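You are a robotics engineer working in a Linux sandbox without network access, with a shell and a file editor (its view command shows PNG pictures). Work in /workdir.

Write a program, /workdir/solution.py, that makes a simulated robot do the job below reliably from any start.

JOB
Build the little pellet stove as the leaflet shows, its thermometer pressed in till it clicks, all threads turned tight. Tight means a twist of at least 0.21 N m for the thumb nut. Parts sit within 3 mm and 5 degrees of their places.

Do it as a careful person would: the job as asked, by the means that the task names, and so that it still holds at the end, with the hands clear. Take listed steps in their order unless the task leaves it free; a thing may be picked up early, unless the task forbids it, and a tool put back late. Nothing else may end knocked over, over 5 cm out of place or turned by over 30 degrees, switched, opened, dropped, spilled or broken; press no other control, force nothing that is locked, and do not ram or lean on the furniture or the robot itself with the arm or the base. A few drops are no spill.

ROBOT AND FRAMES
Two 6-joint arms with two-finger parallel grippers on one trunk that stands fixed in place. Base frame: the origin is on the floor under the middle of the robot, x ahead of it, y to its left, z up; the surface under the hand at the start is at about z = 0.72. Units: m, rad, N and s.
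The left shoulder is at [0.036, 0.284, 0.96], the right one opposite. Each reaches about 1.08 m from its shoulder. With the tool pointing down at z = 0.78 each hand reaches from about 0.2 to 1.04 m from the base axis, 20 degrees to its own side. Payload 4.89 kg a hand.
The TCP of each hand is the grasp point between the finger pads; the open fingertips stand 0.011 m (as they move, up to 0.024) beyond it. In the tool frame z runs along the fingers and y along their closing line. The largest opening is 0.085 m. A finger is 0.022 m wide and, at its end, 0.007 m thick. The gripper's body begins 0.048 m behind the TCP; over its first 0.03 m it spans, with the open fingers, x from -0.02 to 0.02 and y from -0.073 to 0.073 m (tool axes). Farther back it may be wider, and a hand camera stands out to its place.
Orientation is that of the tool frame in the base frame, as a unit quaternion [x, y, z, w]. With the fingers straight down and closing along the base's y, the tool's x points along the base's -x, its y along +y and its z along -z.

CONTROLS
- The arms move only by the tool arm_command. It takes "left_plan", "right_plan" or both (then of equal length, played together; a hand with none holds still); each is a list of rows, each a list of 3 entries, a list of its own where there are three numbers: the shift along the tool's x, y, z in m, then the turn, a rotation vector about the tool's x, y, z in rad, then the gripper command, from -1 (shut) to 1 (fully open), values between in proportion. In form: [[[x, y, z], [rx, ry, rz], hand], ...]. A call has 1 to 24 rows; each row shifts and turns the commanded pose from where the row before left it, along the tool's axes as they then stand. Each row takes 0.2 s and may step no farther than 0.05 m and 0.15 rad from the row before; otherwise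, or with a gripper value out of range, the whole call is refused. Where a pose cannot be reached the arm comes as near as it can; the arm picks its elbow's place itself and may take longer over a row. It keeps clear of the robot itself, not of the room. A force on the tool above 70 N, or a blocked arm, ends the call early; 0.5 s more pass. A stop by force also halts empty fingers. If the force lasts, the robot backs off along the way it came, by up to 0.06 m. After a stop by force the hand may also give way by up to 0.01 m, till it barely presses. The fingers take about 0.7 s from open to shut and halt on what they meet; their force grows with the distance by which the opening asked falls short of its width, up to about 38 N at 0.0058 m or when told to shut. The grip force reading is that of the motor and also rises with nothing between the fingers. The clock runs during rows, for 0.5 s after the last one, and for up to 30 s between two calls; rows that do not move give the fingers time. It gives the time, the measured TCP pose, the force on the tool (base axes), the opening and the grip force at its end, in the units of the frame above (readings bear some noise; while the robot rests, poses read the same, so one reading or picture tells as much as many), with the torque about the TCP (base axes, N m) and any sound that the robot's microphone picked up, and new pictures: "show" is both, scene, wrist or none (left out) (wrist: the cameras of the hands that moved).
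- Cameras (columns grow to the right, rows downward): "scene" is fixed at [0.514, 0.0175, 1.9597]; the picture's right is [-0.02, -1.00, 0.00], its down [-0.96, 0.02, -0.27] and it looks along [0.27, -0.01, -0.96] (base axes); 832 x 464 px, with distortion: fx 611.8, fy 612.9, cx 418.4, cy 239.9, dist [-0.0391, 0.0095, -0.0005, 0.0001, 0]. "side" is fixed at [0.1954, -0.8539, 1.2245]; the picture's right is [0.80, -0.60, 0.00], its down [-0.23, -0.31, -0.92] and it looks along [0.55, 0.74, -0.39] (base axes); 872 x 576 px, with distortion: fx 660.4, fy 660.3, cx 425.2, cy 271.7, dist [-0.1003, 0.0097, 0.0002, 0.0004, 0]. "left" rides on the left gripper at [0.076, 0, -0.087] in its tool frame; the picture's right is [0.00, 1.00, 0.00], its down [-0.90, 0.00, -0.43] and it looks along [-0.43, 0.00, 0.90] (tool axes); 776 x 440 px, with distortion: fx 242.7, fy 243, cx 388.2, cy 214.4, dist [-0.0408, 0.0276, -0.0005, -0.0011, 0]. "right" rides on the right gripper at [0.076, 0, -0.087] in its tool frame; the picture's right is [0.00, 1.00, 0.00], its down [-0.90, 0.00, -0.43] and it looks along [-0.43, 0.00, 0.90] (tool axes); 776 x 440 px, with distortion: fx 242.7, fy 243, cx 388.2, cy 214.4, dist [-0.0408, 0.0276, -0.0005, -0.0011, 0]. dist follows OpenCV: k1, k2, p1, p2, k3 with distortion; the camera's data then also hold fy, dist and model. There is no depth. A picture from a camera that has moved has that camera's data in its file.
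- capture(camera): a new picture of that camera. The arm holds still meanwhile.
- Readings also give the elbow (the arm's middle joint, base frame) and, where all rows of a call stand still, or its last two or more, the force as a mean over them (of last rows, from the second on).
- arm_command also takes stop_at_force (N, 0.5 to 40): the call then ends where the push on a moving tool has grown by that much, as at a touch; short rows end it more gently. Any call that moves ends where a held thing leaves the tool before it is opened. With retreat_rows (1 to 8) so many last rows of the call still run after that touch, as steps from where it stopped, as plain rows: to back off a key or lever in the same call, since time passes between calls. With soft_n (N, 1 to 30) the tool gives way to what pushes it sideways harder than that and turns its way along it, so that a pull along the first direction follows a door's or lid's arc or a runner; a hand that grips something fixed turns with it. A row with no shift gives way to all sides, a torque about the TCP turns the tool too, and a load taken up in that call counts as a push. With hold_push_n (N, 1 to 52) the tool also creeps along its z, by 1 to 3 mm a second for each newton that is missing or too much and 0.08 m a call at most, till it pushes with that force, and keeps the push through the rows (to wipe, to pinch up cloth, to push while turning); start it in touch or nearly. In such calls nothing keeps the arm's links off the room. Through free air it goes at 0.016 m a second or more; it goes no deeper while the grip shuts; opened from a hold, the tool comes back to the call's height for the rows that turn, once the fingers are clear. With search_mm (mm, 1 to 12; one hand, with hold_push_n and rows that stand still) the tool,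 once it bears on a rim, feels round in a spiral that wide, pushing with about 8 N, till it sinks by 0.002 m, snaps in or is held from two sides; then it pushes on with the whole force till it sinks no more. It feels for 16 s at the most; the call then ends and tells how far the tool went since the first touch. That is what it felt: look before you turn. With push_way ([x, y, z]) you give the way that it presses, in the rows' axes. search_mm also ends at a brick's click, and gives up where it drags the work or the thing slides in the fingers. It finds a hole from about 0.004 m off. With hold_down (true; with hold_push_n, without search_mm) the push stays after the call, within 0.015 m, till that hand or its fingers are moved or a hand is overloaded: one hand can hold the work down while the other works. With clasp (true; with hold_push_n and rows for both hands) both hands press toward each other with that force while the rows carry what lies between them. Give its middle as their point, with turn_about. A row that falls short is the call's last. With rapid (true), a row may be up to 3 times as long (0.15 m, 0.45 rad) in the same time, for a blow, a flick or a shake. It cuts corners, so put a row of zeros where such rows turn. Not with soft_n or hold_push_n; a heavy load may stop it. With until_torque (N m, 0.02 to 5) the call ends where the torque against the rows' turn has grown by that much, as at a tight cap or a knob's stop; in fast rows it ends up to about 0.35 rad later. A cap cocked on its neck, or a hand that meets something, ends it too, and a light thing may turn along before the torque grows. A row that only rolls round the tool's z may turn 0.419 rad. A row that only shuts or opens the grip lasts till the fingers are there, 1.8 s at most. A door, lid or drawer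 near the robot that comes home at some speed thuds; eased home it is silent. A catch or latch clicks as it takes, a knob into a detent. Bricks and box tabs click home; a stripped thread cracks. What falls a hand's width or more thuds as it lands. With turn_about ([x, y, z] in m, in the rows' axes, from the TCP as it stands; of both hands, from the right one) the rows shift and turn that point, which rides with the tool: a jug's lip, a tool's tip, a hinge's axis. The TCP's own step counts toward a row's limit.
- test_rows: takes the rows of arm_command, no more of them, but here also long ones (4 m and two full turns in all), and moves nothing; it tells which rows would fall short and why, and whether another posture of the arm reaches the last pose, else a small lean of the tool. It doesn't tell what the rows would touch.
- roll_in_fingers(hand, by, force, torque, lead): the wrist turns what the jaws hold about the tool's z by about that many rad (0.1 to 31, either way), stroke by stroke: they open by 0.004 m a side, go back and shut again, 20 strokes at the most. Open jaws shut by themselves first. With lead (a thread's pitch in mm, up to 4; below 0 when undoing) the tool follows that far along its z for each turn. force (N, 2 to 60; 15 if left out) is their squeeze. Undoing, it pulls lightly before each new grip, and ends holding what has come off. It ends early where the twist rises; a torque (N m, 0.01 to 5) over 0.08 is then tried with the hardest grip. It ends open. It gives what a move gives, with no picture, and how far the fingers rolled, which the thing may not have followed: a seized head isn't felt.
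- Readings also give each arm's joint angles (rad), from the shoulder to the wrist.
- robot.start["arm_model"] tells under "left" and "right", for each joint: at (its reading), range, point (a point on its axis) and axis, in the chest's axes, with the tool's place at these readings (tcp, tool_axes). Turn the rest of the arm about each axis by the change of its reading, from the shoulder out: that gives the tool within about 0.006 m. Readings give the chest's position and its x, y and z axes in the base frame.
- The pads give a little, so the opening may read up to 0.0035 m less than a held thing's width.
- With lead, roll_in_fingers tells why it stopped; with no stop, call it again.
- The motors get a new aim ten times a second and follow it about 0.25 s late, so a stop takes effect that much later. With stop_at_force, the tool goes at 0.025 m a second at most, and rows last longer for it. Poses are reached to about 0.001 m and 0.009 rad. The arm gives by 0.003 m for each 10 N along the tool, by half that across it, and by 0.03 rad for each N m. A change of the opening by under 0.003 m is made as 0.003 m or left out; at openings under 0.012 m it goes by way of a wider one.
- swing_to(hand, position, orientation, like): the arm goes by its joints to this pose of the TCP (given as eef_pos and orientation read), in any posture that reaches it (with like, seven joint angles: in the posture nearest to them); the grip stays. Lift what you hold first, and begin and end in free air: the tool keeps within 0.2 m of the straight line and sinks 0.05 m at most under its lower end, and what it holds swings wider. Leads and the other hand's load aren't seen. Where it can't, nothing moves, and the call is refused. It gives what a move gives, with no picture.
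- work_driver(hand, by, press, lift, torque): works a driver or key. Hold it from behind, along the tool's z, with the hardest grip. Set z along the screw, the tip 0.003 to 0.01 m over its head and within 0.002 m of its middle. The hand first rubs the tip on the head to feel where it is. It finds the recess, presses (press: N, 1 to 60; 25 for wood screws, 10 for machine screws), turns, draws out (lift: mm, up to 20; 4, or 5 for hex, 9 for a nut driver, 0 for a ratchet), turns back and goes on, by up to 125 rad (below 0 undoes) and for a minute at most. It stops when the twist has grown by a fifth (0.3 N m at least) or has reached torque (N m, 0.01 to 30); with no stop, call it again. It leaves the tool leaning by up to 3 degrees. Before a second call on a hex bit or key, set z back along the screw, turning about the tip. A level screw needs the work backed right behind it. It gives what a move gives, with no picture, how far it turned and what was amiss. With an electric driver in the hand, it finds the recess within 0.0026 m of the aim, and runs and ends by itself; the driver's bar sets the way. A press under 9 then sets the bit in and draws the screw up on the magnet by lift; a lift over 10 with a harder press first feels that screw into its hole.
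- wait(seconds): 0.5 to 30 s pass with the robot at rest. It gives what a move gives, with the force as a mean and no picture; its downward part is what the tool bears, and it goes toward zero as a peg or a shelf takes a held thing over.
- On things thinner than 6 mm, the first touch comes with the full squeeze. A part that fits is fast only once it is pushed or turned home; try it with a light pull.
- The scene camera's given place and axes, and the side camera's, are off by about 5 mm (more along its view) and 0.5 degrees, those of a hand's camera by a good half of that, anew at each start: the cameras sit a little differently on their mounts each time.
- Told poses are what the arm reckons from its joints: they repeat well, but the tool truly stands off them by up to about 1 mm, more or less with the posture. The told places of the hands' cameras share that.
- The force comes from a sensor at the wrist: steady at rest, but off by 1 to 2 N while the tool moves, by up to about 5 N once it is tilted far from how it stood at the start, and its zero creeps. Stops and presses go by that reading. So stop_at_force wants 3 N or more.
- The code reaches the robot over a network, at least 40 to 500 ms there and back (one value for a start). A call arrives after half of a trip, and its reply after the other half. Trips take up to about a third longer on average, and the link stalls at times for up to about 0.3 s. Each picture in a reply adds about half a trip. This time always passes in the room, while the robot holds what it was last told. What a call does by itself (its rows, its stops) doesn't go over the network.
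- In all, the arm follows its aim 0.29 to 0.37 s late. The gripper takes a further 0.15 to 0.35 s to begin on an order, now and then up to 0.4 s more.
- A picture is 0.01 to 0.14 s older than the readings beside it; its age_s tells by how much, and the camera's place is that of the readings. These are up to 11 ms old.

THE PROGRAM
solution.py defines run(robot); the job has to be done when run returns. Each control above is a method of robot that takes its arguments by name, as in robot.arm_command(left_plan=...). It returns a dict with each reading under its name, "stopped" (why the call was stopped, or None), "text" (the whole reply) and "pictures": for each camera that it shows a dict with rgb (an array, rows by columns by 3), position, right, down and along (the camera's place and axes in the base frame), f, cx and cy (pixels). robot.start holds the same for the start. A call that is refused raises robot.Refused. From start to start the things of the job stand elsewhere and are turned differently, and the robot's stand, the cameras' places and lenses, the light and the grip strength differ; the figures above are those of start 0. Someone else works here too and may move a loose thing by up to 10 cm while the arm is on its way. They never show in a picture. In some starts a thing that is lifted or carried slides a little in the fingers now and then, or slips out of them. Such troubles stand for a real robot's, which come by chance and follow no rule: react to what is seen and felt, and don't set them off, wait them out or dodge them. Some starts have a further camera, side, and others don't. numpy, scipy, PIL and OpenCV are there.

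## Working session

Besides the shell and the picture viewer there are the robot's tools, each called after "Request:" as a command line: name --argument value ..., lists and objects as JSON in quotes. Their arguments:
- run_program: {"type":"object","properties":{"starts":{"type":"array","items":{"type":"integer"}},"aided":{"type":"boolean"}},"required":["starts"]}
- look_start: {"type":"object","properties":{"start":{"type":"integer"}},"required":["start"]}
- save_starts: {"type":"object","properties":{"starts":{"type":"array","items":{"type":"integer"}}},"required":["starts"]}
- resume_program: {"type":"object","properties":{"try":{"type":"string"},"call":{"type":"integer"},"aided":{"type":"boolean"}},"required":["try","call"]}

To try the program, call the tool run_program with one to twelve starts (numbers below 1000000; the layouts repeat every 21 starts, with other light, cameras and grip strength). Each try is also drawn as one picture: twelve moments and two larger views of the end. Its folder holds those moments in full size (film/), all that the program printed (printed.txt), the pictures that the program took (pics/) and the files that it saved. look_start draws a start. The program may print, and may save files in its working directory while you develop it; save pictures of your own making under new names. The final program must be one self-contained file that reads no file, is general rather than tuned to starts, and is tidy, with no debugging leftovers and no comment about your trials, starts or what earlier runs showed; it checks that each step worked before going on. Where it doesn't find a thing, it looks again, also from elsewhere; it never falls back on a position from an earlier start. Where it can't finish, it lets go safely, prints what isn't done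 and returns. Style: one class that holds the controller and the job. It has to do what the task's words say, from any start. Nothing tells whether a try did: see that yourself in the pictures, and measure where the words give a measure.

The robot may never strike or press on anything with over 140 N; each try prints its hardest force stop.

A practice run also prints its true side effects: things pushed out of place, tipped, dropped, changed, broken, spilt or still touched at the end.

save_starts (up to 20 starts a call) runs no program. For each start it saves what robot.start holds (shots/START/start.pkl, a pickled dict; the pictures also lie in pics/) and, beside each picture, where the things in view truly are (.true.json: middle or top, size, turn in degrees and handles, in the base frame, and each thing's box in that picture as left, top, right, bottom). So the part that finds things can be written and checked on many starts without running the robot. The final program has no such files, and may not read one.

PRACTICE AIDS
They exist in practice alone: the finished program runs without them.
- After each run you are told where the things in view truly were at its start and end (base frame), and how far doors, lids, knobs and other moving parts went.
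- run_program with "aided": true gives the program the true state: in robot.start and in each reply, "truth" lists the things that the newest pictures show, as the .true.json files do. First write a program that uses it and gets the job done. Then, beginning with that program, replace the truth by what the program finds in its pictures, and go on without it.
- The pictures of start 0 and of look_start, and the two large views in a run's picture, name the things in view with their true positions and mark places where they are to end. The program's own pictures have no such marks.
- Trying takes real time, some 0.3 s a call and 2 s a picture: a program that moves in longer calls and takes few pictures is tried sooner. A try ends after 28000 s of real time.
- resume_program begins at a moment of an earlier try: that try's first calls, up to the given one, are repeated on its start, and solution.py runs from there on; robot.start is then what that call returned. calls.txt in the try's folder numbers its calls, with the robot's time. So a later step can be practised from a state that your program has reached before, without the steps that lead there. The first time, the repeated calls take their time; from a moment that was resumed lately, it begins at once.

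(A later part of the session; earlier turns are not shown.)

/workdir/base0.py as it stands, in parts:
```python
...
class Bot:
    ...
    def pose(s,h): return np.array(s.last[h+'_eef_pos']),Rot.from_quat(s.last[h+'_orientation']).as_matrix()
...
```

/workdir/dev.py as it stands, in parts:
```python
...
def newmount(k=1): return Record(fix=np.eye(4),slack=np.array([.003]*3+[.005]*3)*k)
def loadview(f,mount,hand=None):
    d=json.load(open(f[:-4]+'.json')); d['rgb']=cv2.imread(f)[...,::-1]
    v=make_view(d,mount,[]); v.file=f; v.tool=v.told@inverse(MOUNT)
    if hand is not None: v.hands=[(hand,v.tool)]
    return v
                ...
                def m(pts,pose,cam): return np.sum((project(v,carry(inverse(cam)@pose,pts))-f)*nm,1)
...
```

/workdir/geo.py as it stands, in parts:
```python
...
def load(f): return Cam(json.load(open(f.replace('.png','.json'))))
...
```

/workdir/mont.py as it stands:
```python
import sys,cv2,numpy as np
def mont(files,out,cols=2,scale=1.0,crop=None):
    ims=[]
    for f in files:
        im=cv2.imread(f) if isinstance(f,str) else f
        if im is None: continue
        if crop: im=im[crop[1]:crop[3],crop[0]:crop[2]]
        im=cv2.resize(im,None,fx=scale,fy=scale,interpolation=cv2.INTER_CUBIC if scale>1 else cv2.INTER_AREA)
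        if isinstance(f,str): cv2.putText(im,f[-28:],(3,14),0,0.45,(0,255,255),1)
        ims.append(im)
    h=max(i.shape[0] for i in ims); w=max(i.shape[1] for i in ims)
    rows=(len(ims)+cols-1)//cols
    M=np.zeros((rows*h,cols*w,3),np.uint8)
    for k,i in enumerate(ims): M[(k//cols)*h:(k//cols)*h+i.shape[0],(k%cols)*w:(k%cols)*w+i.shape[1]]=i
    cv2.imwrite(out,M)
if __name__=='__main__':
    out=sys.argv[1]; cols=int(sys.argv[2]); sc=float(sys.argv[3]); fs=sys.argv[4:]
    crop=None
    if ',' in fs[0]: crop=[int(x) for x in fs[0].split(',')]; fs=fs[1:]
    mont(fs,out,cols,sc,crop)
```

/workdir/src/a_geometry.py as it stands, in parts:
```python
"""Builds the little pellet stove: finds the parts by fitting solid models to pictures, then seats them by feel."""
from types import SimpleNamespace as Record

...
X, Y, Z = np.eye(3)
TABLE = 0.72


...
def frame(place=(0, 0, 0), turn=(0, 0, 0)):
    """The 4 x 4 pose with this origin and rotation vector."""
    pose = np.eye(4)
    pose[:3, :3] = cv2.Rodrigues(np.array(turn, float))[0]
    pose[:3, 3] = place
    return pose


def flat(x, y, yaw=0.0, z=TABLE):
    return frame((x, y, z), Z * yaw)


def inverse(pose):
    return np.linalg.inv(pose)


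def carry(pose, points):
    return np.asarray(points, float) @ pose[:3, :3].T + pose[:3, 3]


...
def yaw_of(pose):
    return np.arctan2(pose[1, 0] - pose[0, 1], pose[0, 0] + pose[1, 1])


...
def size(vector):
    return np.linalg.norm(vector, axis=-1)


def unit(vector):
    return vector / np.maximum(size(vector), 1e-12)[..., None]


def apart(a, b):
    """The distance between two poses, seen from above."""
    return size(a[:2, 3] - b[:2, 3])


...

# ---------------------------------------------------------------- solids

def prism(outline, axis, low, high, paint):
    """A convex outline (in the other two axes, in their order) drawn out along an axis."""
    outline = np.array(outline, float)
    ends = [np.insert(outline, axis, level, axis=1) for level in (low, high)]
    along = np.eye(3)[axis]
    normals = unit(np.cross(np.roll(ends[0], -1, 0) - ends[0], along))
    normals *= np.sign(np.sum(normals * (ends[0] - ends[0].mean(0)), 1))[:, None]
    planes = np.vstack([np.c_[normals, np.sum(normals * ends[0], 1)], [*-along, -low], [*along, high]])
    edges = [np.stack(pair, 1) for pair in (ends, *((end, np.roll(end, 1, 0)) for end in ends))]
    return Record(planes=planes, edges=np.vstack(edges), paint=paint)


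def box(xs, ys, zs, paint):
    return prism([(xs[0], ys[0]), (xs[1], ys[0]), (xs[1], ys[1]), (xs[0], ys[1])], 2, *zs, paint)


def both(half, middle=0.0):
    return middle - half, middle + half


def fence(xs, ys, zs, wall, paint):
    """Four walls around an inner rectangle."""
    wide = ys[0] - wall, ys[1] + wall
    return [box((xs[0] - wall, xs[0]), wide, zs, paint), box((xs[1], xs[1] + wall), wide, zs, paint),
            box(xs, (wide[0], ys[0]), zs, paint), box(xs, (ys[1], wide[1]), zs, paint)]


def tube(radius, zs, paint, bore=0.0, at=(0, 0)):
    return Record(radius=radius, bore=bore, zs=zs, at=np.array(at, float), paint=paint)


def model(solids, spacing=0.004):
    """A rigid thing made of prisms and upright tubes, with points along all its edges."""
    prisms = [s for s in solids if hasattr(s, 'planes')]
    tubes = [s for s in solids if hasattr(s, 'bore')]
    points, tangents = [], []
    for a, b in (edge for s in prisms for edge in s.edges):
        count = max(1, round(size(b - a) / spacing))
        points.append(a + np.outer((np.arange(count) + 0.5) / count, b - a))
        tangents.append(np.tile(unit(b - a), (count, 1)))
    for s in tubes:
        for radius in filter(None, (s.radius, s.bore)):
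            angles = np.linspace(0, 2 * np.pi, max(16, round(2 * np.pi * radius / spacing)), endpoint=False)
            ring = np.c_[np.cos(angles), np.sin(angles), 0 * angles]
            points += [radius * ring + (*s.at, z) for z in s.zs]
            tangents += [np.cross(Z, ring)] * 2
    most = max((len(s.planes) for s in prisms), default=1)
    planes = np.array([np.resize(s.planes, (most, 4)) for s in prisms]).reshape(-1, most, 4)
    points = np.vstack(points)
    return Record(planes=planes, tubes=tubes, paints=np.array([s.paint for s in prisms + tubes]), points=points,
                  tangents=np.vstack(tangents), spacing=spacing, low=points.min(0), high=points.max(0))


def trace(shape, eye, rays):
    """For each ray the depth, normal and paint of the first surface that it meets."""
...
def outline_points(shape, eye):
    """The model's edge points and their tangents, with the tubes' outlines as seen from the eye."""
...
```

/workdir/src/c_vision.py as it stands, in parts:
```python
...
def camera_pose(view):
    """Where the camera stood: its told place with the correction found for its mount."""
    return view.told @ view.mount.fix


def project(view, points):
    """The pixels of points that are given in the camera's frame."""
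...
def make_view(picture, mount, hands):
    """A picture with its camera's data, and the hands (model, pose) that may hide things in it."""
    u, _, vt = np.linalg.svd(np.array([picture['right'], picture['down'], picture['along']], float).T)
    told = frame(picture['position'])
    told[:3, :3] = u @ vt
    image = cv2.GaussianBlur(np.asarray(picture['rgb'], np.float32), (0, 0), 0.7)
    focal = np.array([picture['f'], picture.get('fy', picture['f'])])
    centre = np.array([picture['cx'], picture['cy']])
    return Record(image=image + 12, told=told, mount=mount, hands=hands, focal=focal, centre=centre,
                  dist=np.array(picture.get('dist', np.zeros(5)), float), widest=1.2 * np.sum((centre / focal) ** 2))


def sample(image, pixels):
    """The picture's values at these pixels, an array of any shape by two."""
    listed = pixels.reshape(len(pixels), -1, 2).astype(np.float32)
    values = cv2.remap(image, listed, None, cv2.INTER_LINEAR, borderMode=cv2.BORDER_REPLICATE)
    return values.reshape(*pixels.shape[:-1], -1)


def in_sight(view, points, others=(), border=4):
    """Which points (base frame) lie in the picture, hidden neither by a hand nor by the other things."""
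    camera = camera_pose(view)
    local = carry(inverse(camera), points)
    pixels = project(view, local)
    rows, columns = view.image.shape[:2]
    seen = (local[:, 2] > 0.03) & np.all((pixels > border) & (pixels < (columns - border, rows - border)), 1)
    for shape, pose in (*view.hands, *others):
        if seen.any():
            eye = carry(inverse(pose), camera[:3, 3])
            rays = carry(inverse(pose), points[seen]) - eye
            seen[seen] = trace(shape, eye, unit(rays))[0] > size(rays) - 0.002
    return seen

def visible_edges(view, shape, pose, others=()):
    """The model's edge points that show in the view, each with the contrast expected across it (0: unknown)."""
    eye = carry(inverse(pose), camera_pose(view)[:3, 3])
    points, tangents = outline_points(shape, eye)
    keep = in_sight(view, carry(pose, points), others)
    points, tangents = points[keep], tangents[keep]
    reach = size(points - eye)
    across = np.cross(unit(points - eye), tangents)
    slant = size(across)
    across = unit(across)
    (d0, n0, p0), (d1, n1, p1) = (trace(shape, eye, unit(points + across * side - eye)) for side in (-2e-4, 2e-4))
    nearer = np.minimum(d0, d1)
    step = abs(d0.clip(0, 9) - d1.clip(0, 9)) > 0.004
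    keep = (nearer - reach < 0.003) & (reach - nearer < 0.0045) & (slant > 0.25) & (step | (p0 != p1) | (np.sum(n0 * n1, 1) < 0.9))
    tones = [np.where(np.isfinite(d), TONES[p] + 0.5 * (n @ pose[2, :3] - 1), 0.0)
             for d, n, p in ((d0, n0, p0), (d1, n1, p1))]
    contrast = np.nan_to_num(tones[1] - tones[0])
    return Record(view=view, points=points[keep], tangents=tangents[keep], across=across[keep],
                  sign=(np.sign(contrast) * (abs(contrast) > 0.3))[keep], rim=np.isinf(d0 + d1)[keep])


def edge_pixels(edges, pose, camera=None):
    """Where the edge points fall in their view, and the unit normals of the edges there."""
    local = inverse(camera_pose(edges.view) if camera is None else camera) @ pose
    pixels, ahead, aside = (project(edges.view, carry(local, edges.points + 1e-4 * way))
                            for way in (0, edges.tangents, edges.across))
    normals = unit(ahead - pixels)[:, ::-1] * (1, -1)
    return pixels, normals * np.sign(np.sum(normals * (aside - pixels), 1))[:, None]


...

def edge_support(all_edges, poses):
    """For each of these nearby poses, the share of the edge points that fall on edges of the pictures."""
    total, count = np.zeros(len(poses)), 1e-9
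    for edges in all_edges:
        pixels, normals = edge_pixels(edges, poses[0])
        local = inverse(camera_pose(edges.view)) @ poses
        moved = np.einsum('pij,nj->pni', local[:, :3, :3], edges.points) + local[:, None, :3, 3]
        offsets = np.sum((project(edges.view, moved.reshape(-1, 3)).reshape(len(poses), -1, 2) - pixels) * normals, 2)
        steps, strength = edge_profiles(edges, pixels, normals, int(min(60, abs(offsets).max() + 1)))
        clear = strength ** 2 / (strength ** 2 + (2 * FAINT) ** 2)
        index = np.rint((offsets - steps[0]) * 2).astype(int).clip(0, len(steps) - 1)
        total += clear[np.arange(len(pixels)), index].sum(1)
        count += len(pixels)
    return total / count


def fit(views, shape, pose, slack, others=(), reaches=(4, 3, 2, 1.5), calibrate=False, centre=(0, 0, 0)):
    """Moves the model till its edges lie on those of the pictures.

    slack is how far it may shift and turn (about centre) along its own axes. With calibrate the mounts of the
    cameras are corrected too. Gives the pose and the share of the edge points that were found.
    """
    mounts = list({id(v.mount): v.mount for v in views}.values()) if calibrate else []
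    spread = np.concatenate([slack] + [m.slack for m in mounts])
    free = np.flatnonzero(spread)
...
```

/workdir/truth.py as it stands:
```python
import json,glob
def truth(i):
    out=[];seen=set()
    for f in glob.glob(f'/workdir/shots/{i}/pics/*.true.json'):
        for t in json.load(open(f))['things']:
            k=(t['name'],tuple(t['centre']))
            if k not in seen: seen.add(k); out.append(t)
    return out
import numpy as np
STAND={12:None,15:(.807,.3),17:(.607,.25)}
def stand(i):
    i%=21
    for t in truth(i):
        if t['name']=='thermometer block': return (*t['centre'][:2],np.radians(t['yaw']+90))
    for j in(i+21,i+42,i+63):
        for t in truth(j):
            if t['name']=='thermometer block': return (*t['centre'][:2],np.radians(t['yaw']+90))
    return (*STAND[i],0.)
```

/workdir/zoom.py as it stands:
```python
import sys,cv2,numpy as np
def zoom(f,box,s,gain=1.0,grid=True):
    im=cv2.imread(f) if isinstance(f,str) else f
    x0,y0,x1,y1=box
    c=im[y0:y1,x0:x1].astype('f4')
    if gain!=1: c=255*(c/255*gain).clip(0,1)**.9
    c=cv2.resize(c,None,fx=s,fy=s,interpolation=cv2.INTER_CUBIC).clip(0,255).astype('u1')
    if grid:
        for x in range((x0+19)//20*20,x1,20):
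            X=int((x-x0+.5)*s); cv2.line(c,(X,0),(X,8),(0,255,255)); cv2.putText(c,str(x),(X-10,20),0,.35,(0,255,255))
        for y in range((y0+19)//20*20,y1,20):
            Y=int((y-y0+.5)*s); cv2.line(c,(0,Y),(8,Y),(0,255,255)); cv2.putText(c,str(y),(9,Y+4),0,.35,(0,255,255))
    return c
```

```bash
cd /workdir && cat > src/b_models.py <<'EOF'
# ---------------------------------------------------------------- the parts

IRON, BLACK, STEEL, RED, WOOD, CLAY, BRASS, GREEN, WHITE, SHEET = range(10)
TONES = np.array([-0.7, -1.8, np.nan, np.nan, np.nan, 0.7, np.nan, np.nan, 0.8, np.nan])
FAINT = 0.025


def mirrored(make):
    """The solids that make gives for the left side (1) and for the right side (-1)."""
    return make(1) + make(-1)


BASE = [box((-147, 142.5), (-115, 115), (19, 30), IRON), box((58.1, 62.2), (-91, 91), (30, 30.2), BLACK),
        box((62.2, 66), (-95, 95), (30, 44), IRON), *fence((-128.2, 54.1), (-102, 102), (30, 44), 4, IRON),
        *fence((71.3, 130.5), (-66.6, 66.6), (30, 38), 3, IRON),
        *mirrored(lambda s: [box((58.1, 62.2), (s * 91, s * 95), (30, 44), IRON),
                             box((-17.6, 17.6), (s * 115, s * 152), (19, 28.5), IRON),
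                             tube(8, (28.5, 79), IRON, at=(0, s * 140)), tube(4, (79, 98), STEEL, at=(0, s * 140)),
                             box((-146.4, -143.5), (s * 82, s * 113), (30, 55.6), IRON),
                             box((-139, -135.8), (s * 82, s * 113), (30, 55.6), IRON),
                             box((-143.5, -139), (s * 109.5, s * 113), (30, 55.6), IRON)])]
HOOD = [prism([(-110.5, 0), (110.5, 0), (110.5, 55), (70, 100), (-70, 100), (-110.5, 55)], 0, -134, 141, RED),
        box((-23, 47), (-8.7, 8.7), (116, 131.5), WOOD), tube(22, (100, 100.2), BLACK, at=(101, 0)),
        tube(28, (100, 114.5), STEEL, 24, (-91, 0)), tube(8, (100, 107), STEEL, 3, (-29, -46)),
        *mirrored(lambda s: [box((-14, 14), (s * 110.5, s * 152.5), (50, 55), RED),
                             tube(4.7, (55, 55.2), STEEL, at=(0, s * 140))])]
RACK = [box((-45, 45), (-70, 70), (0, 6), WOOD),
        *mirrored(lambda s: [box((s * a, s * b), (-70, 70), (6, 24), WOOD) for a, b in ((20, 29), (33, 42))])]
SHAPES = {name: model(solids, spacing) for name, solids, spacing in (
    ('base', BASE, 5), ('hood', HOOD, 4), ('rack', RACK, 4),
    ('stand', [box((-20, 20), (-20, 20), (0, 6), WOOD), tube(9, (6, 32), WOOD, 3.3)], 3),
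    ('brick', [box((-90, 90), (-25, 25), (0, 22), CLAY)], 4),
    ('guard', [box((-1.5, 1.5), (-90, 90), (0, 52), SHEET)], 3),
    ('grate', [box((-25, 25), (-62, 62), (0, 3), IRON), *fence((-25, 25), (-62, 62), (0, 36), 3, IRON)], 4),
    ('nut', [tube(14, (0, 15), BRASS, 4.2)], 2),
    ('thermometer', [tube(2.5, (0, 25), STEEL), tube(17, (25, 36.5), STEEL), tube(16, (36.5, 36.7), WHITE)], 2),
    ('front', [prism([(-108, 0), (108, 0), (108, 55), (68, 100), (-68, 100), (-108, 55)], 0, -1.5, 1.5, SHEET),
               box((-17, -1.5), (-24.5, 24.5), (74, 94), WOOD)], 3),
    ('hopper', [tube(21.2, (0, 12.5), STEEL, 18), tube(28, (12.5, 16.3), STEEL, 18), tube(28, (16.3, 57), GREEN, 25)], 3),
    ('lid', [tube(24, (0, 8), STEEL), tube(28, (8, 11), STEEL), tube(9.4, (11, 27), WOOD)], 3),
    ('chimney', [tube(23, (0, 100), STEEL, 20)], 3),
    ('cowl', [tube(19, (0, 12), IRON), tube(23.4, (12, 14.5), IRON), tube(27, (25, 35), IRON)], 3))}


def hand_model(opening):
    """The gripper in the tool's frame."""
    pad, tip = opening / 2 / MM, fingertip(opening) / MM
    finger = np.array([(0, 0), (7, 0), (17, -28), (33, -50), (0, -50)]) + (pad, tip)
    links = [(pad + 14, tip - 36), (pad + 34, tip - 48), (70, -78), (45, -92), (4, -78), (pad, tip - 42)]
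    return model([tube(44, (-250, -75), BLACK), box((-20, 20), (-40, 40), (-80, -50), BLACK),
                  *mirrored(lambda s: [prism(np.multiply(outline, (s, 1)), 0, -half, half, BLACK)
                                       for outline, half in ((finger, 11.5), (links, 20))])], 8)


def fingertip(opening):
    """How far the fingertips stand beyond the TCP."""
    return np.sqrt(0.0575 ** 2 - (opening / 2 - 0.0057) ** 2) - 0.033


EOF
python3 - <<'EOF'
import re
p='/workdir/src/a_geometry.py'; s=open(p).read()
s=s.replace("TABLE = 0.72\n","MM = 0.001\nTABLE = 0.72\n")
s=s.replace("# ---------------------------------------------------------------- solids\n","# ---------------------------------------------------------------- solids (their measures are given in mm)\n")
s=s.replace("    outline = np.array(outline, float)\n    ends","    outline, low, high = np.array(outline) * MM, low * MM, high * MM\n    ends")
s=s.replace('''def both(half, middle=0.0):
    return middle - half, middle + half


''','')
s=s.replace("return Record(radius=radius, bore=bore, zs=zs, at=np.array(at, float), paint=paint)","return Record(radius=radius * MM, bore=bore * MM, zs=np.array(zs) * MM, at=np.array(at) * MM, paint=paint)")
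s=s.replace('''def model(solids, spacing=0.004):
    """A rigid thing made of prisms and upright tubes, with points along all its edges."""
''','''def model(solids, spacing):
    """A rigid thing made of prisms and upright tubes, with points along all its edges."""
    spacing *= MM
''')
open(p,'w').write(s)
p='/workdir/src/c_vision.py'; s=open(p).read()
a=s.index('def visible_edges'); b=s.index('def edge_pixels')
s=s[:a]+'''def facing_edges(shape, pose, eye):
    """The model's edge points that show from the eye, each with the contrast expected across it (0: unknown)."""
    eye = carry(inverse(pose), eye)
    points, tangents = outline_points(shape, eye)
    reach = size(points - eye)
    across = np.cross(unit(points - eye), tangents)
    slant = size(across)
    across = unit(across)
    (d0, n0, p0), (d1, n1, p1) = (trace(shape, eye, unit(points + across * side - eye)) for side in (-2e-4, 2e-4))
    nearer = np.minimum(d0, d1)
    shows = (abs(d0.clip(0, 9) - d1.clip(0, 9)) > 0.004) | (p0 != p1) | (np.sum(n0 * n1, 1) < 0.9)
    keep = (nearer - reach < 0.003) & (reach - nearer < 0.0045) & (slant > 0.25) & shows
    tones = [np.where(np.isfinite(d), TONES[p] + 0.5 * (n @ pose[2, :3] - 1), 0.0)
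             for d, n, p in ((d0, n0, p0), (d1, n1, p1))]
    contrast = np.nan_to_num(tones[1] - tones[0])
    return [values[keep] for values in (points, tangents, across, np.sign(contrast) * (abs(contrast) > 0.3))]


def facing_surface(shape, pose, eye, count=400):
    """Points spread over the side of the model that shows from the eye, with their paints and how they face up."""
    eye = carry(inverse(pose), eye)
    rays = unit(np.random.default_rng(0).uniform(shape.low, shape.high, (count, 3)) - eye)
    depths, normals, paints = trace(shape, eye, rays)
    hit = np.isfinite(depths)
    return eye + rays[hit] * depths[hit, None], paints[hit], normals[hit] @ pose[2, :3]


def visible_edges(view, shape, pose, others=()):
    """Those facing edges that lie in the view and that nothing hides."""
    facing = facing_edges(shape, pose, camera_pose(view)[:3, 3])
    seen = in_sight(view, carry(pose, facing[0]), others)
    points, tangents, across, sign = (values[seen] for values in facing)
    return Record(view=view, points=points, tangents=tangents, across=across, sign=sign, part=len(points) / max(1, len(seen)))


'''+s[b:]
a=s.index('def edge_support'); b=s.index('def fit(')
s=s[:a]+s[b:]
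open(p,'w').write(s)
EOF
cat > tmp/colours.py <<'EOF'
import sys; sys.path.insert(0,'/workdir')
from dev import *
from truth import *
NAME={'fire brick':'brick','flame guard':'guard','stove front':'front','fire grate':'grate','stove hood':'hood','chimney pipe':'chimney','rain cowl':'cowl','pellet hopper':'hopper','hopper lid':'lid','thumb nut':'nut','stove thermometer':'thermometer','thermometer block':'stand'}
def tpose(t):
    k=NAME[t['name']]; sh=SHAPES[k]; P=flat(*t['centre'][:2],np.radians(t['yaw']+90),t['centre'][2])@frame(turn=Y*-np.radians(t['tilt']))
    mid=(sh.low+sh.high)/2
    if k=='cowl': mid=np.array([0,0,.0225])
    return k,P@frame(-mid)
if __name__=='__main__':
  acc={}
  for i in sorted(map(int,os.listdir('/workdir/shots'))):
    if i%21==12: continue
    for cam in('scene','left','right'):
        f=f'/workdir/shots/{i}/pics/000_{cam}.png'; v=loadview(f,newmount(),None if cam=='scene' else hand_model(.085))
        g=np.stack(np.meshgrid(np.arange(-.26,.5,.02),np.arange(-.75,.4,.02),[0]),-1).reshape(-1,3); g=carry(flat(*stand(i)),g); g=g[in_sight(v,g)]
        L=np.log(v.image); ref=np.median(sample(L,project(v,carry(inverse(v.told),g)))[:,0],0)
        if cam=='scene': print(i,np.exp(ref).round(),end=' ')
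        for t in json.load(open(f[:-4]+'.true.json'))['things']:
            if t['name'] not in NAME: continue
            k,P=tpose(t); sh=SHAPES[k]
            P,s=fit([v],sh,P,[.01,.01,0,0,0,0],reaches=(6,5,3,2,1.5))
            if s<.45: continue
            p,pa,up=facing_surface(sh,P,v.told[:3,3]); p=carry(P,p); m=in_sight(v,p)
            if m.sum()<20: continue
            c=sample(L,project(v,carry(inverse(v.told),p[m])))[:,0]-ref; c=np.c_[c[:,0]-c[:,1],c[:,2]-c[:,1],c.mean(1)]
            for q in set(pa[m]):
                for u in(0,1):
                    w=(pa[m]==q)&((up[m]>.5)==u)
                    if w.sum()>8: acc.setdefault((k,int(q),u,cam=='scene'),[]).append(np.median(c[w],0))
  print()
  for k in sorted(acc): a=np.array(acc[k]); print(k,len(a),np.median(a,0).round(2),a.min(0).round(2),a.max(0).round(2))
EOF
python3 tmp/colours.py
```

```text
0 123.0 Traceback (most recent call last):
  File "/workdir/tmp/colours.py", line 26, in <module>
    c=sample(L,project(v,carry(inverse(v.told),p[m])))[:,0]-ref; c=np.c_[c[:,0]-c[:,1],c[:,2]-c[:,1],c.mean(1)]
                                                                         ~^^^^^
IndexError: too many indices for array: array is 1-dimensional, but 2 were indexed
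```

```bash
cd /workdir && sed -i 's/)))\[:,0\]/)))/g; s/\])))\[:,0\]-ref/])))-ref/' tmp/colours.py && python3 tmp/colours.py
```

```text
0 [123. 127. 141.] 1 [110. 116. 128.] 2 [111. 111. 120.] 3 [122. 121. 125.] 4 [ 95.  95. 101.] 5 [101.  99. 108.] 6 [103.  99. 100.] 7 [124. 121. 128.] 8 [102.  98. 100.] 9 [132. 134. 145.] 10 [123. 123. 129.] 11 [103. 108. 113.] 13 [112. 115. 127.] 14 [110. 104. 104.] 15 [106. 109. 114.] 16 [120. 117. 123.] 17 [139. 148. 164.] 18 [116. 126. 144.] 19 [125. 124. 133.] 20 [107. 106. 114.] 21 [105. 107. 119.] 22 [120. 118. 126.] 23 [134. 132. 140.] 24 [113. 110. 115.] 25 [103. 101. 107.] 42 [121. 122. 130.] 
('brick', 5, 0, False) 183 [ 0.15 -0.28 -0.29] [ 0.   -0.37 -0.78] [ 0.26 -0.02  0.08]
('brick', 5, 0, True) 81 [ 0.13 -0.26 -0.1 ] [-0.23 -0.34 -0.34] [0.2  0.08 0.37]
('brick', 5, 1, False) 190 [ 0.12 -0.27  0.36] [ 0.01 -0.29 -0.36] [ 0.17 -0.17  0.46]
('brick', 5, 1, True) 97 [ 0.12 -0.27  0.38] [-0.04 -0.29  0.07] [0.15 0.   0.44]
('chimney', 2, 0, False) 32 [-0.05  0.02 -0.35] [-0.1   0.01 -0.69] [-0.01  0.05 -0.18]
('chimney', 2, 0, True) 24 [-0.07  0.03 -0.32] [-0.11  0.01 -0.61] [-0.03  0.05 -0.2 ]
('chimney', 2, 1, False) 19 [-0.04  0.01 -0.01] [-0.08 -0.03 -0.38] [0.   0.04 0.24]
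('chimney', 2, 1, True) 24 [-0.06  0.03 -0.19] [-0.13  0.   -0.68] [-0.01  0.05  0.07]
('cowl', 0, 0, False) 28 [-0.03  0.04 -0.91] [-0.1   0.02 -1.22] [-0.01  0.07 -0.55]
('cowl', 0, 0, True) 21 [-0.05  0.04 -0.67] [-0.1   0.01 -0.83] [-0.03  0.07 -0.41]
('cowl', 0, 1, False) 28 [-0.04  0.03 -0.59] [-0.09  0.02 -1.09] [ 0.    0.06 -0.48]
('cowl', 0, 1, True) 22 [-0.05  0.04 -0.57] [-0.09  0.03 -0.67] [-0.02  0.06 -0.51]
('front', 4, 0, False) 17 [ 0.22 -0.35 -0.33] [ 0.15 -0.39 -0.55] [ 0.28 -0.28 -0.04]
('front', 4, 0, True) 20 [ 0.21 -0.3  -0.39] [ 0.14 -0.33 -0.66] [ 0.25 -0.19 -0.21]
('front', 4, 1, False) 16 [ 0.17 -0.28  0.01] [ 0.07 -0.31 -0.23] [ 0.23 -0.06  0.13]
('front', 4, 1, True) 24 [ 0.18 -0.29  0.01] [ 0.07 -0.32 -0.4 ] [ 0.24 -0.12  0.09]
('front', 9, 0, False) 32 [ 0.08 -0.11 -0.52] [-0.03 -0.21 -0.7 ] [ 0.17 -0.03 -0.26]
('front', 9, 0, True) 23 [ 0.09 -0.12 -0.52] [ 0.05 -0.21 -0.71] [ 0.16 -0.07  0.  ]
('front', 9, 1, True) 11 [ 0.07 -0.07 -0.06] [ 0.04 -0.15 -0.25] [ 0.12 -0.06  0.1 ]
('grate', 0, 0, False) 39 [ 0.05 -0.03 -0.68] [-0.06 -0.08 -1.  ] [ 0.1   0.02 -0.5 ]
('grate', 0, 0, True) 25 [ 0.02 -0.01 -0.68] [-0.03 -0.03 -0.92] [ 0.05  0.01 -0.22]
('grate', 0, 1, False) 37 [ 0.02 -0.01 -0.55] [-0.09 -0.06 -0.98] [ 0.1   0.03 -0.34]
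('grate', 0, 1, True) 25 [-0.   -0.01 -0.55] [-0.03 -0.02 -0.74] [ 0.03  0.01 -0.39]
('guard', 9, 0, False) 40 [ 0.06 -0.08 -0.5 ] [-0.06 -0.33 -0.66] [ 0.24 -0.03 -0.34]
('guard', 9, 0, True) 26 [ 0.09 -0.1  -0.52] [ 0.02 -0.27 -0.73] [ 0.2  -0.05 -0.04]
('guard', 9, 1, False) 29 [ 0.03 -0.05 -0.29] [-0.05 -0.18 -0.58] [0.14 0.   0.21]
('guard', 9, 1, True) 26 [ 0.05 -0.07 -0.23] [-0.   -0.24 -0.58] [ 0.18 -0.03 -0.  ]
('hood', 1, 1, False) 2 [ 0.09  0.03 -0.83] [ 0.06  0.01 -1.06] [ 0.13  0.05 -0.59]
('hood', 1, 1, True) 21 [ 0.44  0.02 -1.08] [ 0.19 -0.07 -1.79] [ 0.71  0.08 -0.37]
('hood', 2, 0, False) 5 [ 0.46 -0.02 -0.69] [ 0.28 -0.07 -0.81] [ 0.55 -0.01 -0.63]
('hood', 3, 0, False) 47 [ 0.63 -0.05 -0.66] [ 0.05 -0.17 -1.06] [ 0.87  0.04 -0.38]
('hood', 3, 0, True) 14 [ 0.36 -0.02 -0.42] [-0.01 -0.08 -0.6 ] [ 0.69  0.03 -0.31]
('hood', 3, 1, False) 46 [ 0.61 -0.08 -0.23] [ 0.33 -0.16 -0.46] [ 0.82  0.02 -0.01]
('hood', 3, 1, True) 21 [ 0.65 -0.09 -0.25] [ 0.5  -0.15 -0.37] [ 0.77 -0.05 -0.15]
('hood', 4, 1, True) 7 [ 0.2  -0.27  0.02] [ 0.18 -0.3  -0.02] [ 0.25 -0.24  0.08]
('hopper', 2, 0, False) 32 [-0.08  0.01 -0.55] [-0.19 -0.03 -0.81] [-0.03  0.04 -0.38]
('hopper', 2, 0, True) 20 [-0.11  0.01 -0.74] [-0.34 -0.12 -1.2 ] [-0.06  0.03 -0.55]
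('hopper', 2, 1, False) 20 [-0.22 -0.04 -1.07] [-0.32 -0.07 -1.47] [-0.11  0.03 -0.8 ]
('hopper', 2, 1, True) 20 [-0.18 -0.01 -0.76] [-0.28 -0.08 -1.2 ] [-0.07  0.05 -0.48]
('hopper', 7, 0, False) 32 [-0.27 -0.1  -0.62] [-0.57 -0.19 -0.86] [-0.11 -0.03 -0.44]
('hopper', 7, 0, True) 20 [-0.19 -0.05 -0.49] [-0.35 -0.11 -0.69] [-0.11  0.02 -0.23]
('hopper', 7, 1, False) 30 [-0.25 -0.11 -0.42] [-0.48 -0.16 -0.8 ] [-0.15 -0.05 -0.26]
('hopper', 7, 1, True) 20 [-0.22 -0.07 -0.45] [-0.35 -0.13 -0.63] [-0.09  0.01 -0.26]
('lid', 2, 0, False) 24 [-0.02  0.02 -0.3 ] [-0.1  -0.   -0.55] [ 0.01  0.04 -0.03]
('lid', 2, 0, True) 1 [-0.05  0.02 -0.09] [-0.05  0.02 -0.09] [-0.05  0.02 -0.09]
('lid', 2, 1, False) 41 [-0.02  0.01 -0.  ] [-0.1  -0.01 -0.48] [0.18 0.05 0.34]
('lid', 2, 1, True) 19 [-0.04  0.01  0.05] [-0.07  0.   -0.29] [-0.01  0.03  0.19]
('lid', 4, 0, False) 37 [ 0.13 -0.18 -0.29] [ 0.05 -0.31 -0.6 ] [ 0.21 -0.04 -0.14]
('lid', 4, 0, True) 16 [ 0.09 -0.14 -0.12] [-0.05 -0.2  -0.3 ] [0.15 0.02 0.22]
('lid', 4, 1, False) 38 [ 0.18 -0.26  0.01] [ 0.12 -0.31 -0.21] [ 0.24 -0.15  0.14]
('lid', 4, 1, True) 19 [ 0.14 -0.18  0.02] [-0.07 -0.28 -0.48] [0.2  0.01 0.11]
('nut', 6, 0, False) 67 [ 0.14 -0.54 -0.46] [-0.03 -0.78 -1.45] [0.21 0.13 0.24]
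('nut', 6, 0, True) 42 [ 0.07 -0.31 -0.29] [-0.07 -0.71 -0.73] [0.14 0.03 0.01]
('nut', 6, 1, False) 66 [ 0.17 -0.73 -0.27] [-0.03 -0.78 -1.33] [0.23 0.08 0.33]
('nut', 6, 1, True) 42 [ 0.12 -0.54 -0.27] [-0.01 -0.73 -0.71] [ 0.18 -0.    0.22]
('stand', 4, 0, False) 42 [ 0.23 -0.32 -0.48] [ 0.07 -0.38 -0.73] [ 0.29 -0.12 -0.22]
('stand', 4, 0, True) 21 [ 0.21 -0.31 -0.26] [ 0.07 -0.36 -0.51] [ 0.28 -0.1  -0.1 ]
('stand', 4, 1, False) 42 [ 0.2  -0.26 -0.27] [ 0.07 -0.31 -0.59] [ 0.25 -0.16 -0.16]
('stand', 4, 1, True) 21 [ 0.19 -0.27 -0.18] [ 0.04 -0.32 -0.25] [ 0.22 -0.08 -0.11]
('thermometer', 2, 0, False) 39 [-0.04  0.02 -0.26] [-0.16 -0.01 -0.36] [-0.    0.05 -0.11]
('thermometer', 2, 0, True) 18 [-0.04 -0.   -0.08] [-0.09 -0.02 -0.26] [-0.01  0.02  0.09]
('thermometer', 2, 1, False) 35 [-0.02 -0.01  0.08] [-0.14 -0.03 -0.04] [0.03 0.01 0.28]
('thermometer', 2, 1, True) 19 [-0.03 -0.01  0.09] [-0.07 -0.03 -0.16] [0.   0.01 0.28]
('thermometer', 8, 1, False) 39 [ 0.01 -0.05  0.46] [-0.1  -0.07  0.33] [ 0.05 -0.01  0.6 ]
('thermometer', 8, 1, True) 19 [-0.   -0.04  0.46] [-0.06 -0.06 -0.11] [0.02 0.02 0.6 ]
```

```bash
cd /workdir && python3 - <<'EOF'
p='/workdir/src/b_models.py'; s=open(p).read()
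s=s.replace('''TONES = np.array([-0.7, -1.8, np.nan, np.nan, np.nan, 0.7, np.nan, np.nan, 0.8, np.nan])
''','''TONES = np.array([-0.7, -1.8, np.nan, np.nan, np.nan, 0.7, np.nan, np.nan, 0.8, np.nan])
# For each paint its redness, blueness and brightness against the table's (as logarithms), then their spreads.
COLOURS = np.array([(0.0, 0.01, -0.6, 0.08, 0.06, 0.25), (0.2, 0.0, -1.2, 0.4, 0.15, 0.5),
                    (-0.04, 0.02, -0.05, 0.08, 0.06, 0.3), (0.63, -0.08, -0.25, 0.2, 0.1, 0.3),
                    (0.19, -0.27, -0.1, 0.08, 0.09, 0.22), (0.12, -0.27, 0.35, 0.07, 0.07, 0.2),
                    (0.14, -0.65, -0.27, 0.08, 0.2, 0.3), (-0.28, -0.1, -0.35, 0.11, 0.07, 0.3),
                    (0.0, -0.04, 0.46, 0.07, 0.07, 0.17), (0.07, -0.09, -0.2, 0.09, 0.1, 0.25)])
''')
open(p,'w').write(s)
p='/workdir/src/c_vision.py'; s=open(p).read()
s=s.replace('''    return Record(image=image + 12, told=told, mount=mount, hands=hands, focal=focal, centre=centre,
''','''    return Record(image=image + 12, told=told, mount=mount, hands=hands, focal=focal, centre=centre, grey=None,
''')
s=s.replace('''    listed = pixels.reshape(len(pixels), -1, 2).astype(np.float32)
    values = cv2.remap(image, listed, None, cv2.INTER_LINEAR, borderMode=cv2.BORDER_REPLICATE)
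    return values.reshape(*pixels.shape[:-1], -1)
''','''    listed = pixels.reshape(len(pixels), -1, 2).astype(np.float32)
    values = cv2.remap(image, listed, None, cv2.INTER_LINEAR, borderMode=cv2.BORDER_REPLICATE)
    return values.reshape(*pixels.shape[:-1], -1)


def shades(view, points):
    """The logarithms of the picture's colours at these points (base frame), an array of any shape by three."""
    pixels = project(view, carry(inverse(camera_pose(view)), points.reshape(-1, 3)))
    return np.log(sample(view.image, pixels.reshape(*points.shape[:-1], 2)))


def likeness(view, shade, paint, upward):
    """How much these shades look like a paint (0 to 1) on a face whose normal points so far upward."""
    red, green, blue = np.moveaxis(shade - view.grey, -1, 0)
    colour = np.stack([red - green, blue - green, (red + green + blue) / 3 + 0.35 * (upward < 0.5)], -1)
    return np.exp(-0.5 * np.mean(((colour - COLOURS[paint, :3]) / COLOURS[paint, 3:]) ** 2, -1))
''')
s+='''def colour_match(views, shape, pose, others=()):
    """How well the model's paints agree with the pictures (0 to 1)."""
    likes = [[]]
    for view in views:
        points, paints, upward = facing_surface(shape, pose, camera_pose(view)[:3, 3])
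        points = carry(pose, points)
        likes.append(likeness(view, shades(view, points), paints, upward)[in_sight(view, points, others)])
    likes = np.concatenate(likes)
    return likes.sum() / max(1, len(likes))


def propose(view, shape, rest, angles, area, half, count):
    """The likeliest poses of a model that lies on the table as rest says, turned by one of the angles.

    The search covers half[0] by half[1] to either side of the pose area. The picture is laid flat at the heights of
    the model's points, and each of them votes with the edge or the colour that it finds there.
    """
    radius = size(carry(rest, shape.points)[:, :2]).max()
    cell = max(0.0025, radius / 30)
    rim = int(radius / cell) + 2
    xs, ys = (np.arange(-int(h / cell) - rim, int(h / cell) + rim + 1) * cell for h in half)
    ground = carry(area, np.stack(np.meshgrid(xs, ys, 0.0, indexing='ij'), -1)[:, :, 0])
    inner = ground[rim:-rim, rim:-rim]
    eye = camera_pose(view)[:3, 3]

    @cache
    def layer(level):
        points = ground + Z * level
        coarse = in_sight(view, points[::4, ::4].reshape(-1, 3)).reshape(points[::4, ::4].shape[:2])
        shade = shades(view, points)
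        slopes = [cv2.Sobel(shade, cv2.CV_32F, dx, 1 - dx) / 8 for dx in (0, 1)]
        return shade, slopes, coarse.repeat(4, 0).repeat(4, 1)[:len(xs), :len(ys)]

    @cache
    def edge_cue(level, sector):
        _, (along_x, along_y), seen = layer(level)
        cos, sin = np.cos(sector * np.pi / 12), np.sin(sector * np.pi / 12)
        strength = (size(along_y * cos - along_x * sin) - 1.5 * size(along_x * cos + along_y * sin)).clip(0)
        return np.where(seen, strength / (strength + 0.06), 0.15).astype(np.float32)

    @cache
    def paint_cue(level, paint, upward):
        shade, _, seen = layer(level)
        return np.where(seen, likeness(view, shade, paint, upward), 0.3).astype(np.float32)

    def votes(points, cue, *keys):
        total = np.zeros(inner.shape[:2], np.float32)
        chosen = np.unique(np.linspace(0, len(points) - 1, 60).astype(int))
        for k in chosen:
            row, column = np.rint(points[k, :2] / cell).astype(int) + rim
            level = round(points[k, 2] / 2 / cell) * 2 * cell
            total += cue(level, *(key[k] for key in keys))[row:row + len(total), column:column + total.shape[1]]
        return total / len(chosen)

    scores = []
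    for angle in angles:
        lying = frame(turn=Z * angle) @ rest
        points, tangents = facing_edges(shape, area @ lying, eye)[:2]
        tangents = tangents @ lying[:3, :3].T
        level = abs(tangents[:, 2]) < 0.4
        sectors = np.rint(np.arctan2(tangents[level, 1], tangents[level, 0]) * 12 / np.pi).astype(int) % 12
        surface, paints, upward = facing_surface(shape, area @ lying, eye)
        scores.append(votes(carry(lying, points[level]), edge_cue, sectors)
                      * votes(carry(lying, surface), paint_cue, paints, upward > 0.5))
    best, turns, poses = np.max(scores, 0), np.argmax(scores, 0), []
    for _ in range(count):
        row, column = np.unravel_index(best.argmax(), best.shape)
        poses.append(area @ frame((xs[row + rim], ys[column + rim], 0), Z * angles[turns[row, column]]) @ rest)
        best[size(inner - inner[row, column]) < 0.02] = 0
    return poses


'''
open(p,'w').write(s)
p='/workdir/src/a_geometry.py'; s=open(p).read()
s=s.replace("from types import","from functools import cache\nfrom types import")
open(p,'w').write(s)
EOF
cat > tmp/det.py <<'EOF'
import sys; sys.path.insert(0,'/workdir'); sys.path.insert(0,'/workdir/tmp')
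from dev import *
from truth import *
from colours import tpose,NAME
TURNS=dict(base=1,hood=1,rack=2,stand=4,brick=2,guard=2,grate=2,front=1)
for i in map(int,sys.argv[1:]):
    v=loadview(f'/workdir/shots/{i}/pics/000_scene.png',newmount())
    g=np.stack(np.meshgrid(np.arange(.5,1.1,.02),np.arange(-.5,.5,.02),[.72]),-1).reshape(-1,3); v.grey=np.median(shades(v,g),0)
    T=[tpose(t) for t in json.load(open(f'/workdir/shots/{i}/pics/000_scene.true.json'))['things'] if t['name'] in NAME]
    print('START',i,np.exp(v.grey).round()); S=flat(*stand(i)) if i%21!=12 else flat(.6,-.4,-.8)
    for k,sh in SHAPES.items():
        t0=time.time(); n=TURNS.get(k); ang=np.arange(0,2*np.pi/n,.08) if n else [0.]
        rest=frame((0,0,.006),-Y*.06) if k in('guard','front') else np.eye(4)
        C=propose(v,sh,rest,ang,S@frame((.13,-.17,0)),(.41,.6),7 if k=='brick' else 4); t1=time.time(); out=''
        for P in C:
            P,s=fit([v],sh,P,[.005,.005,0,0,0,.05 if n else 0],reaches=(3,2,1.5)); c=colour_match([v],sh,P)
            d=min([apart(P,Q) for kk,Q in T if kk==k],default=9)
            out+=f" {'*' if d<.025 else ' '}{s:.2f}x{c:.2f}"
            if k=='base': out+=f" {carry(inverse(S),P[:3,3])[:2].round(3)} {np.degrees(yaw_of(inverse(S)@P)):.1f}"
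        print(f'{k:12s}{sum(kk==k for kk,_ in T)} {t1-t0:.1f}s {time.time()-t1:.1f}s',out)
EOF
python3 tmp/det.py 0 1 17
```

```text
START 0 [122. 127. 143.]
base        0 2.3s 0.3s   0.36x0.84 [ 0.138 -0.177] 4.3  0.42x0.83 [ 0.153 -0.164] -1.2  0.28x0.81 [ 0.136 -0.151] 0.0  0.38x0.83 [ 0.153 -0.185] -0.1
hood        1 0.8s 0.1s  *0.86x0.85  0.50x0.83 *0.45x0.75  0.19x0.72
rack        0 0.6s 0.0s   0.38x0.35  0.50x0.39  0.33x0.34  0.30x0.33
stand       1 0.5s 0.0s  *0.87x0.86  0.46x0.58  0.45x0.65  0.18x0.66
brick       4 0.3s 0.0s  *0.78x0.94 *0.73x0.95 *0.72x0.94 *0.85x0.92 *0.60x0.82  0.62x0.86 *0.56x0.84
guard       1 0.5s 0.0s   0.39x0.71  0.48x0.63  0.38x0.15  0.29x0.19
grate       1 0.8s 0.0s  *0.74x0.76  0.44x0.83 *0.56x0.74  0.39x0.83
nut         2 0.2s 0.0s  *0.91x0.82 *0.83x0.84  0.48x0.46  0.65x0.45
thermometer 1 0.2s 0.0s   0.64x0.74  0.60x0.61  0.37x0.69  0.56x0.72
front       1 0.7s 0.0s  *0.78x0.77  0.38x0.65  0.45x0.61  0.27x0.62
hopper      1 0.4s 0.0s   0.48x0.58  0.44x0.40  0.45x0.47  0.39x0.51
lid         1 0.2s 0.0s  *0.96x0.87  0.64x0.51  0.39x0.63  0.35x0.73
chimney     1 0.5s 0.0s   0.36x0.70  0.35x0.86 *0.77x0.77  0.45x0.93
cowl        1 0.2s 0.0s  *0.83x0.79  0.38x0.72  0.35x0.68  0.29x0.77
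START 1 [108. 115. 127.]
base        0 2.1s 0.3s   0.40x0.91 [ 0.135 -0.185] 0.3  0.43x0.92 [ 0.111 -0.182] -1.2  0.33x0.77 [ 0.081 -0.226] -93.8  0.36x0.90 [ 0.129 -0.168] 4.5
hood        1 0.8s 0.1s  *0.87x0.87  0.54x0.82  0.47x0.79 *0.23x0.71
rack        0 0.6s 0.1s   0.46x0.40  0.69x0.44  0.42x0.38  0.35x0.36
stand       1 0.5s 0.0s  *0.83x0.82  0.54x0.77  0.51x0.75  0.37x0.48
brick       4 0.4s 0.0s  *0.99x0.95 *0.84x0.94 *0.99x0.95 *0.73x0.94  0.67x0.86  0.70x0.79 *0.60x0.85
guard       1 0.5s 0.0s   0.56x0.33  0.56x0.32  0.53x0.33  0.54x0.34
grate       1 0.9s 0.0s  *0.51x0.80 *0.47x0.80  0.52x0.73  0.41x0.95
nut         2 0.2s 0.0s  *0.80x0.69 *0.70x0.71  0.60x0.42  0.54x0.33
thermometer 1 0.2s 0.0s  *0.86x0.89  0.54x0.80  0.67x0.81  0.69x0.81
front       1 0.9s 0.0s   0.35x0.59  0.50x0.53  0.36x0.54  0.53x0.50
hopper      1 0.5s 0.0s  *0.61x0.68  0.47x0.41  0.48x0.39  0.39x0.54
lid         1 0.2s 0.0s   0.52x0.75  0.61x0.80  0.42x0.74  0.72x0.54
chimney     1 0.6s 0.0s  *0.57x0.95  0.40x0.91  0.44x0.79  0.46x0.77
cowl        1 0.2s 0.0s  *0.67x0.90  0.33x0.86  0.41x0.86  0.43x0.83
START 17 [140. 143. 156.]
base        0 2.3s 0.3s   0.38x0.85 [ 0.125 -0.169] 4.3  0.29x0.83 [ 0.118 -0.147] -7.1  0.25x0.82 [ 0.101 -0.158] -0.5  0.29x0.80 [ 0.119 -0.199] -6.4
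hood        1 0.9s 0.1s  *0.28x0.30  0.38x0.24  0.33x0.25  0.24x0.31
rack        0 0.7s 0.1s   0.49x0.31  0.50x0.33  0.39x0.27  0.34x0.27
stand       0 0.6s 0.0s   0.82x0.85  0.58x0.66  0.41x0.66  0.43x0.51
brick       4 0.4s 0.0s  *0.94x0.95 *0.85x0.94 *0.69x0.96 *0.75x0.88 *0.67x0.84 *0.66x0.82 *0.47x0.83
guard       1 0.5s 0.0s   0.50x0.63  0.37x0.17  0.49x0.71  0.49x0.73
grate       1 0.9s 0.0s  *0.63x0.78  0.48x0.82 *0.43x0.75  0.46x0.70
nut         2 0.3s 0.0s  *0.77x0.85 *0.61x0.42  0.56x0.40  0.55x0.45
thermometer 1 0.2s 0.0s  *0.92x0.91  0.59x0.72  0.70x0.68  0.37x0.75
front       1 0.9s 0.0s  *0.78x0.79  0.47x0.67  0.46x0.66  0.46x0.73
hopper      1 0.5s 0.0s  *0.74x0.59  0.47x0.35  0.56x0.40  0.60x0.38
lid         1 0.3s 0.0s  *0.93x0.91  0.65x0.58  0.61x0.58  0.53x0.60
chimney     1 0.6s 0.0s  *0.73x0.91  0.55x0.83  0.56x0.84  0.58x0.86
cowl        1 0.3s 0.0s  *0.73x0.75  0.37x0.81  0.39x0.81  0.48x0.81
```

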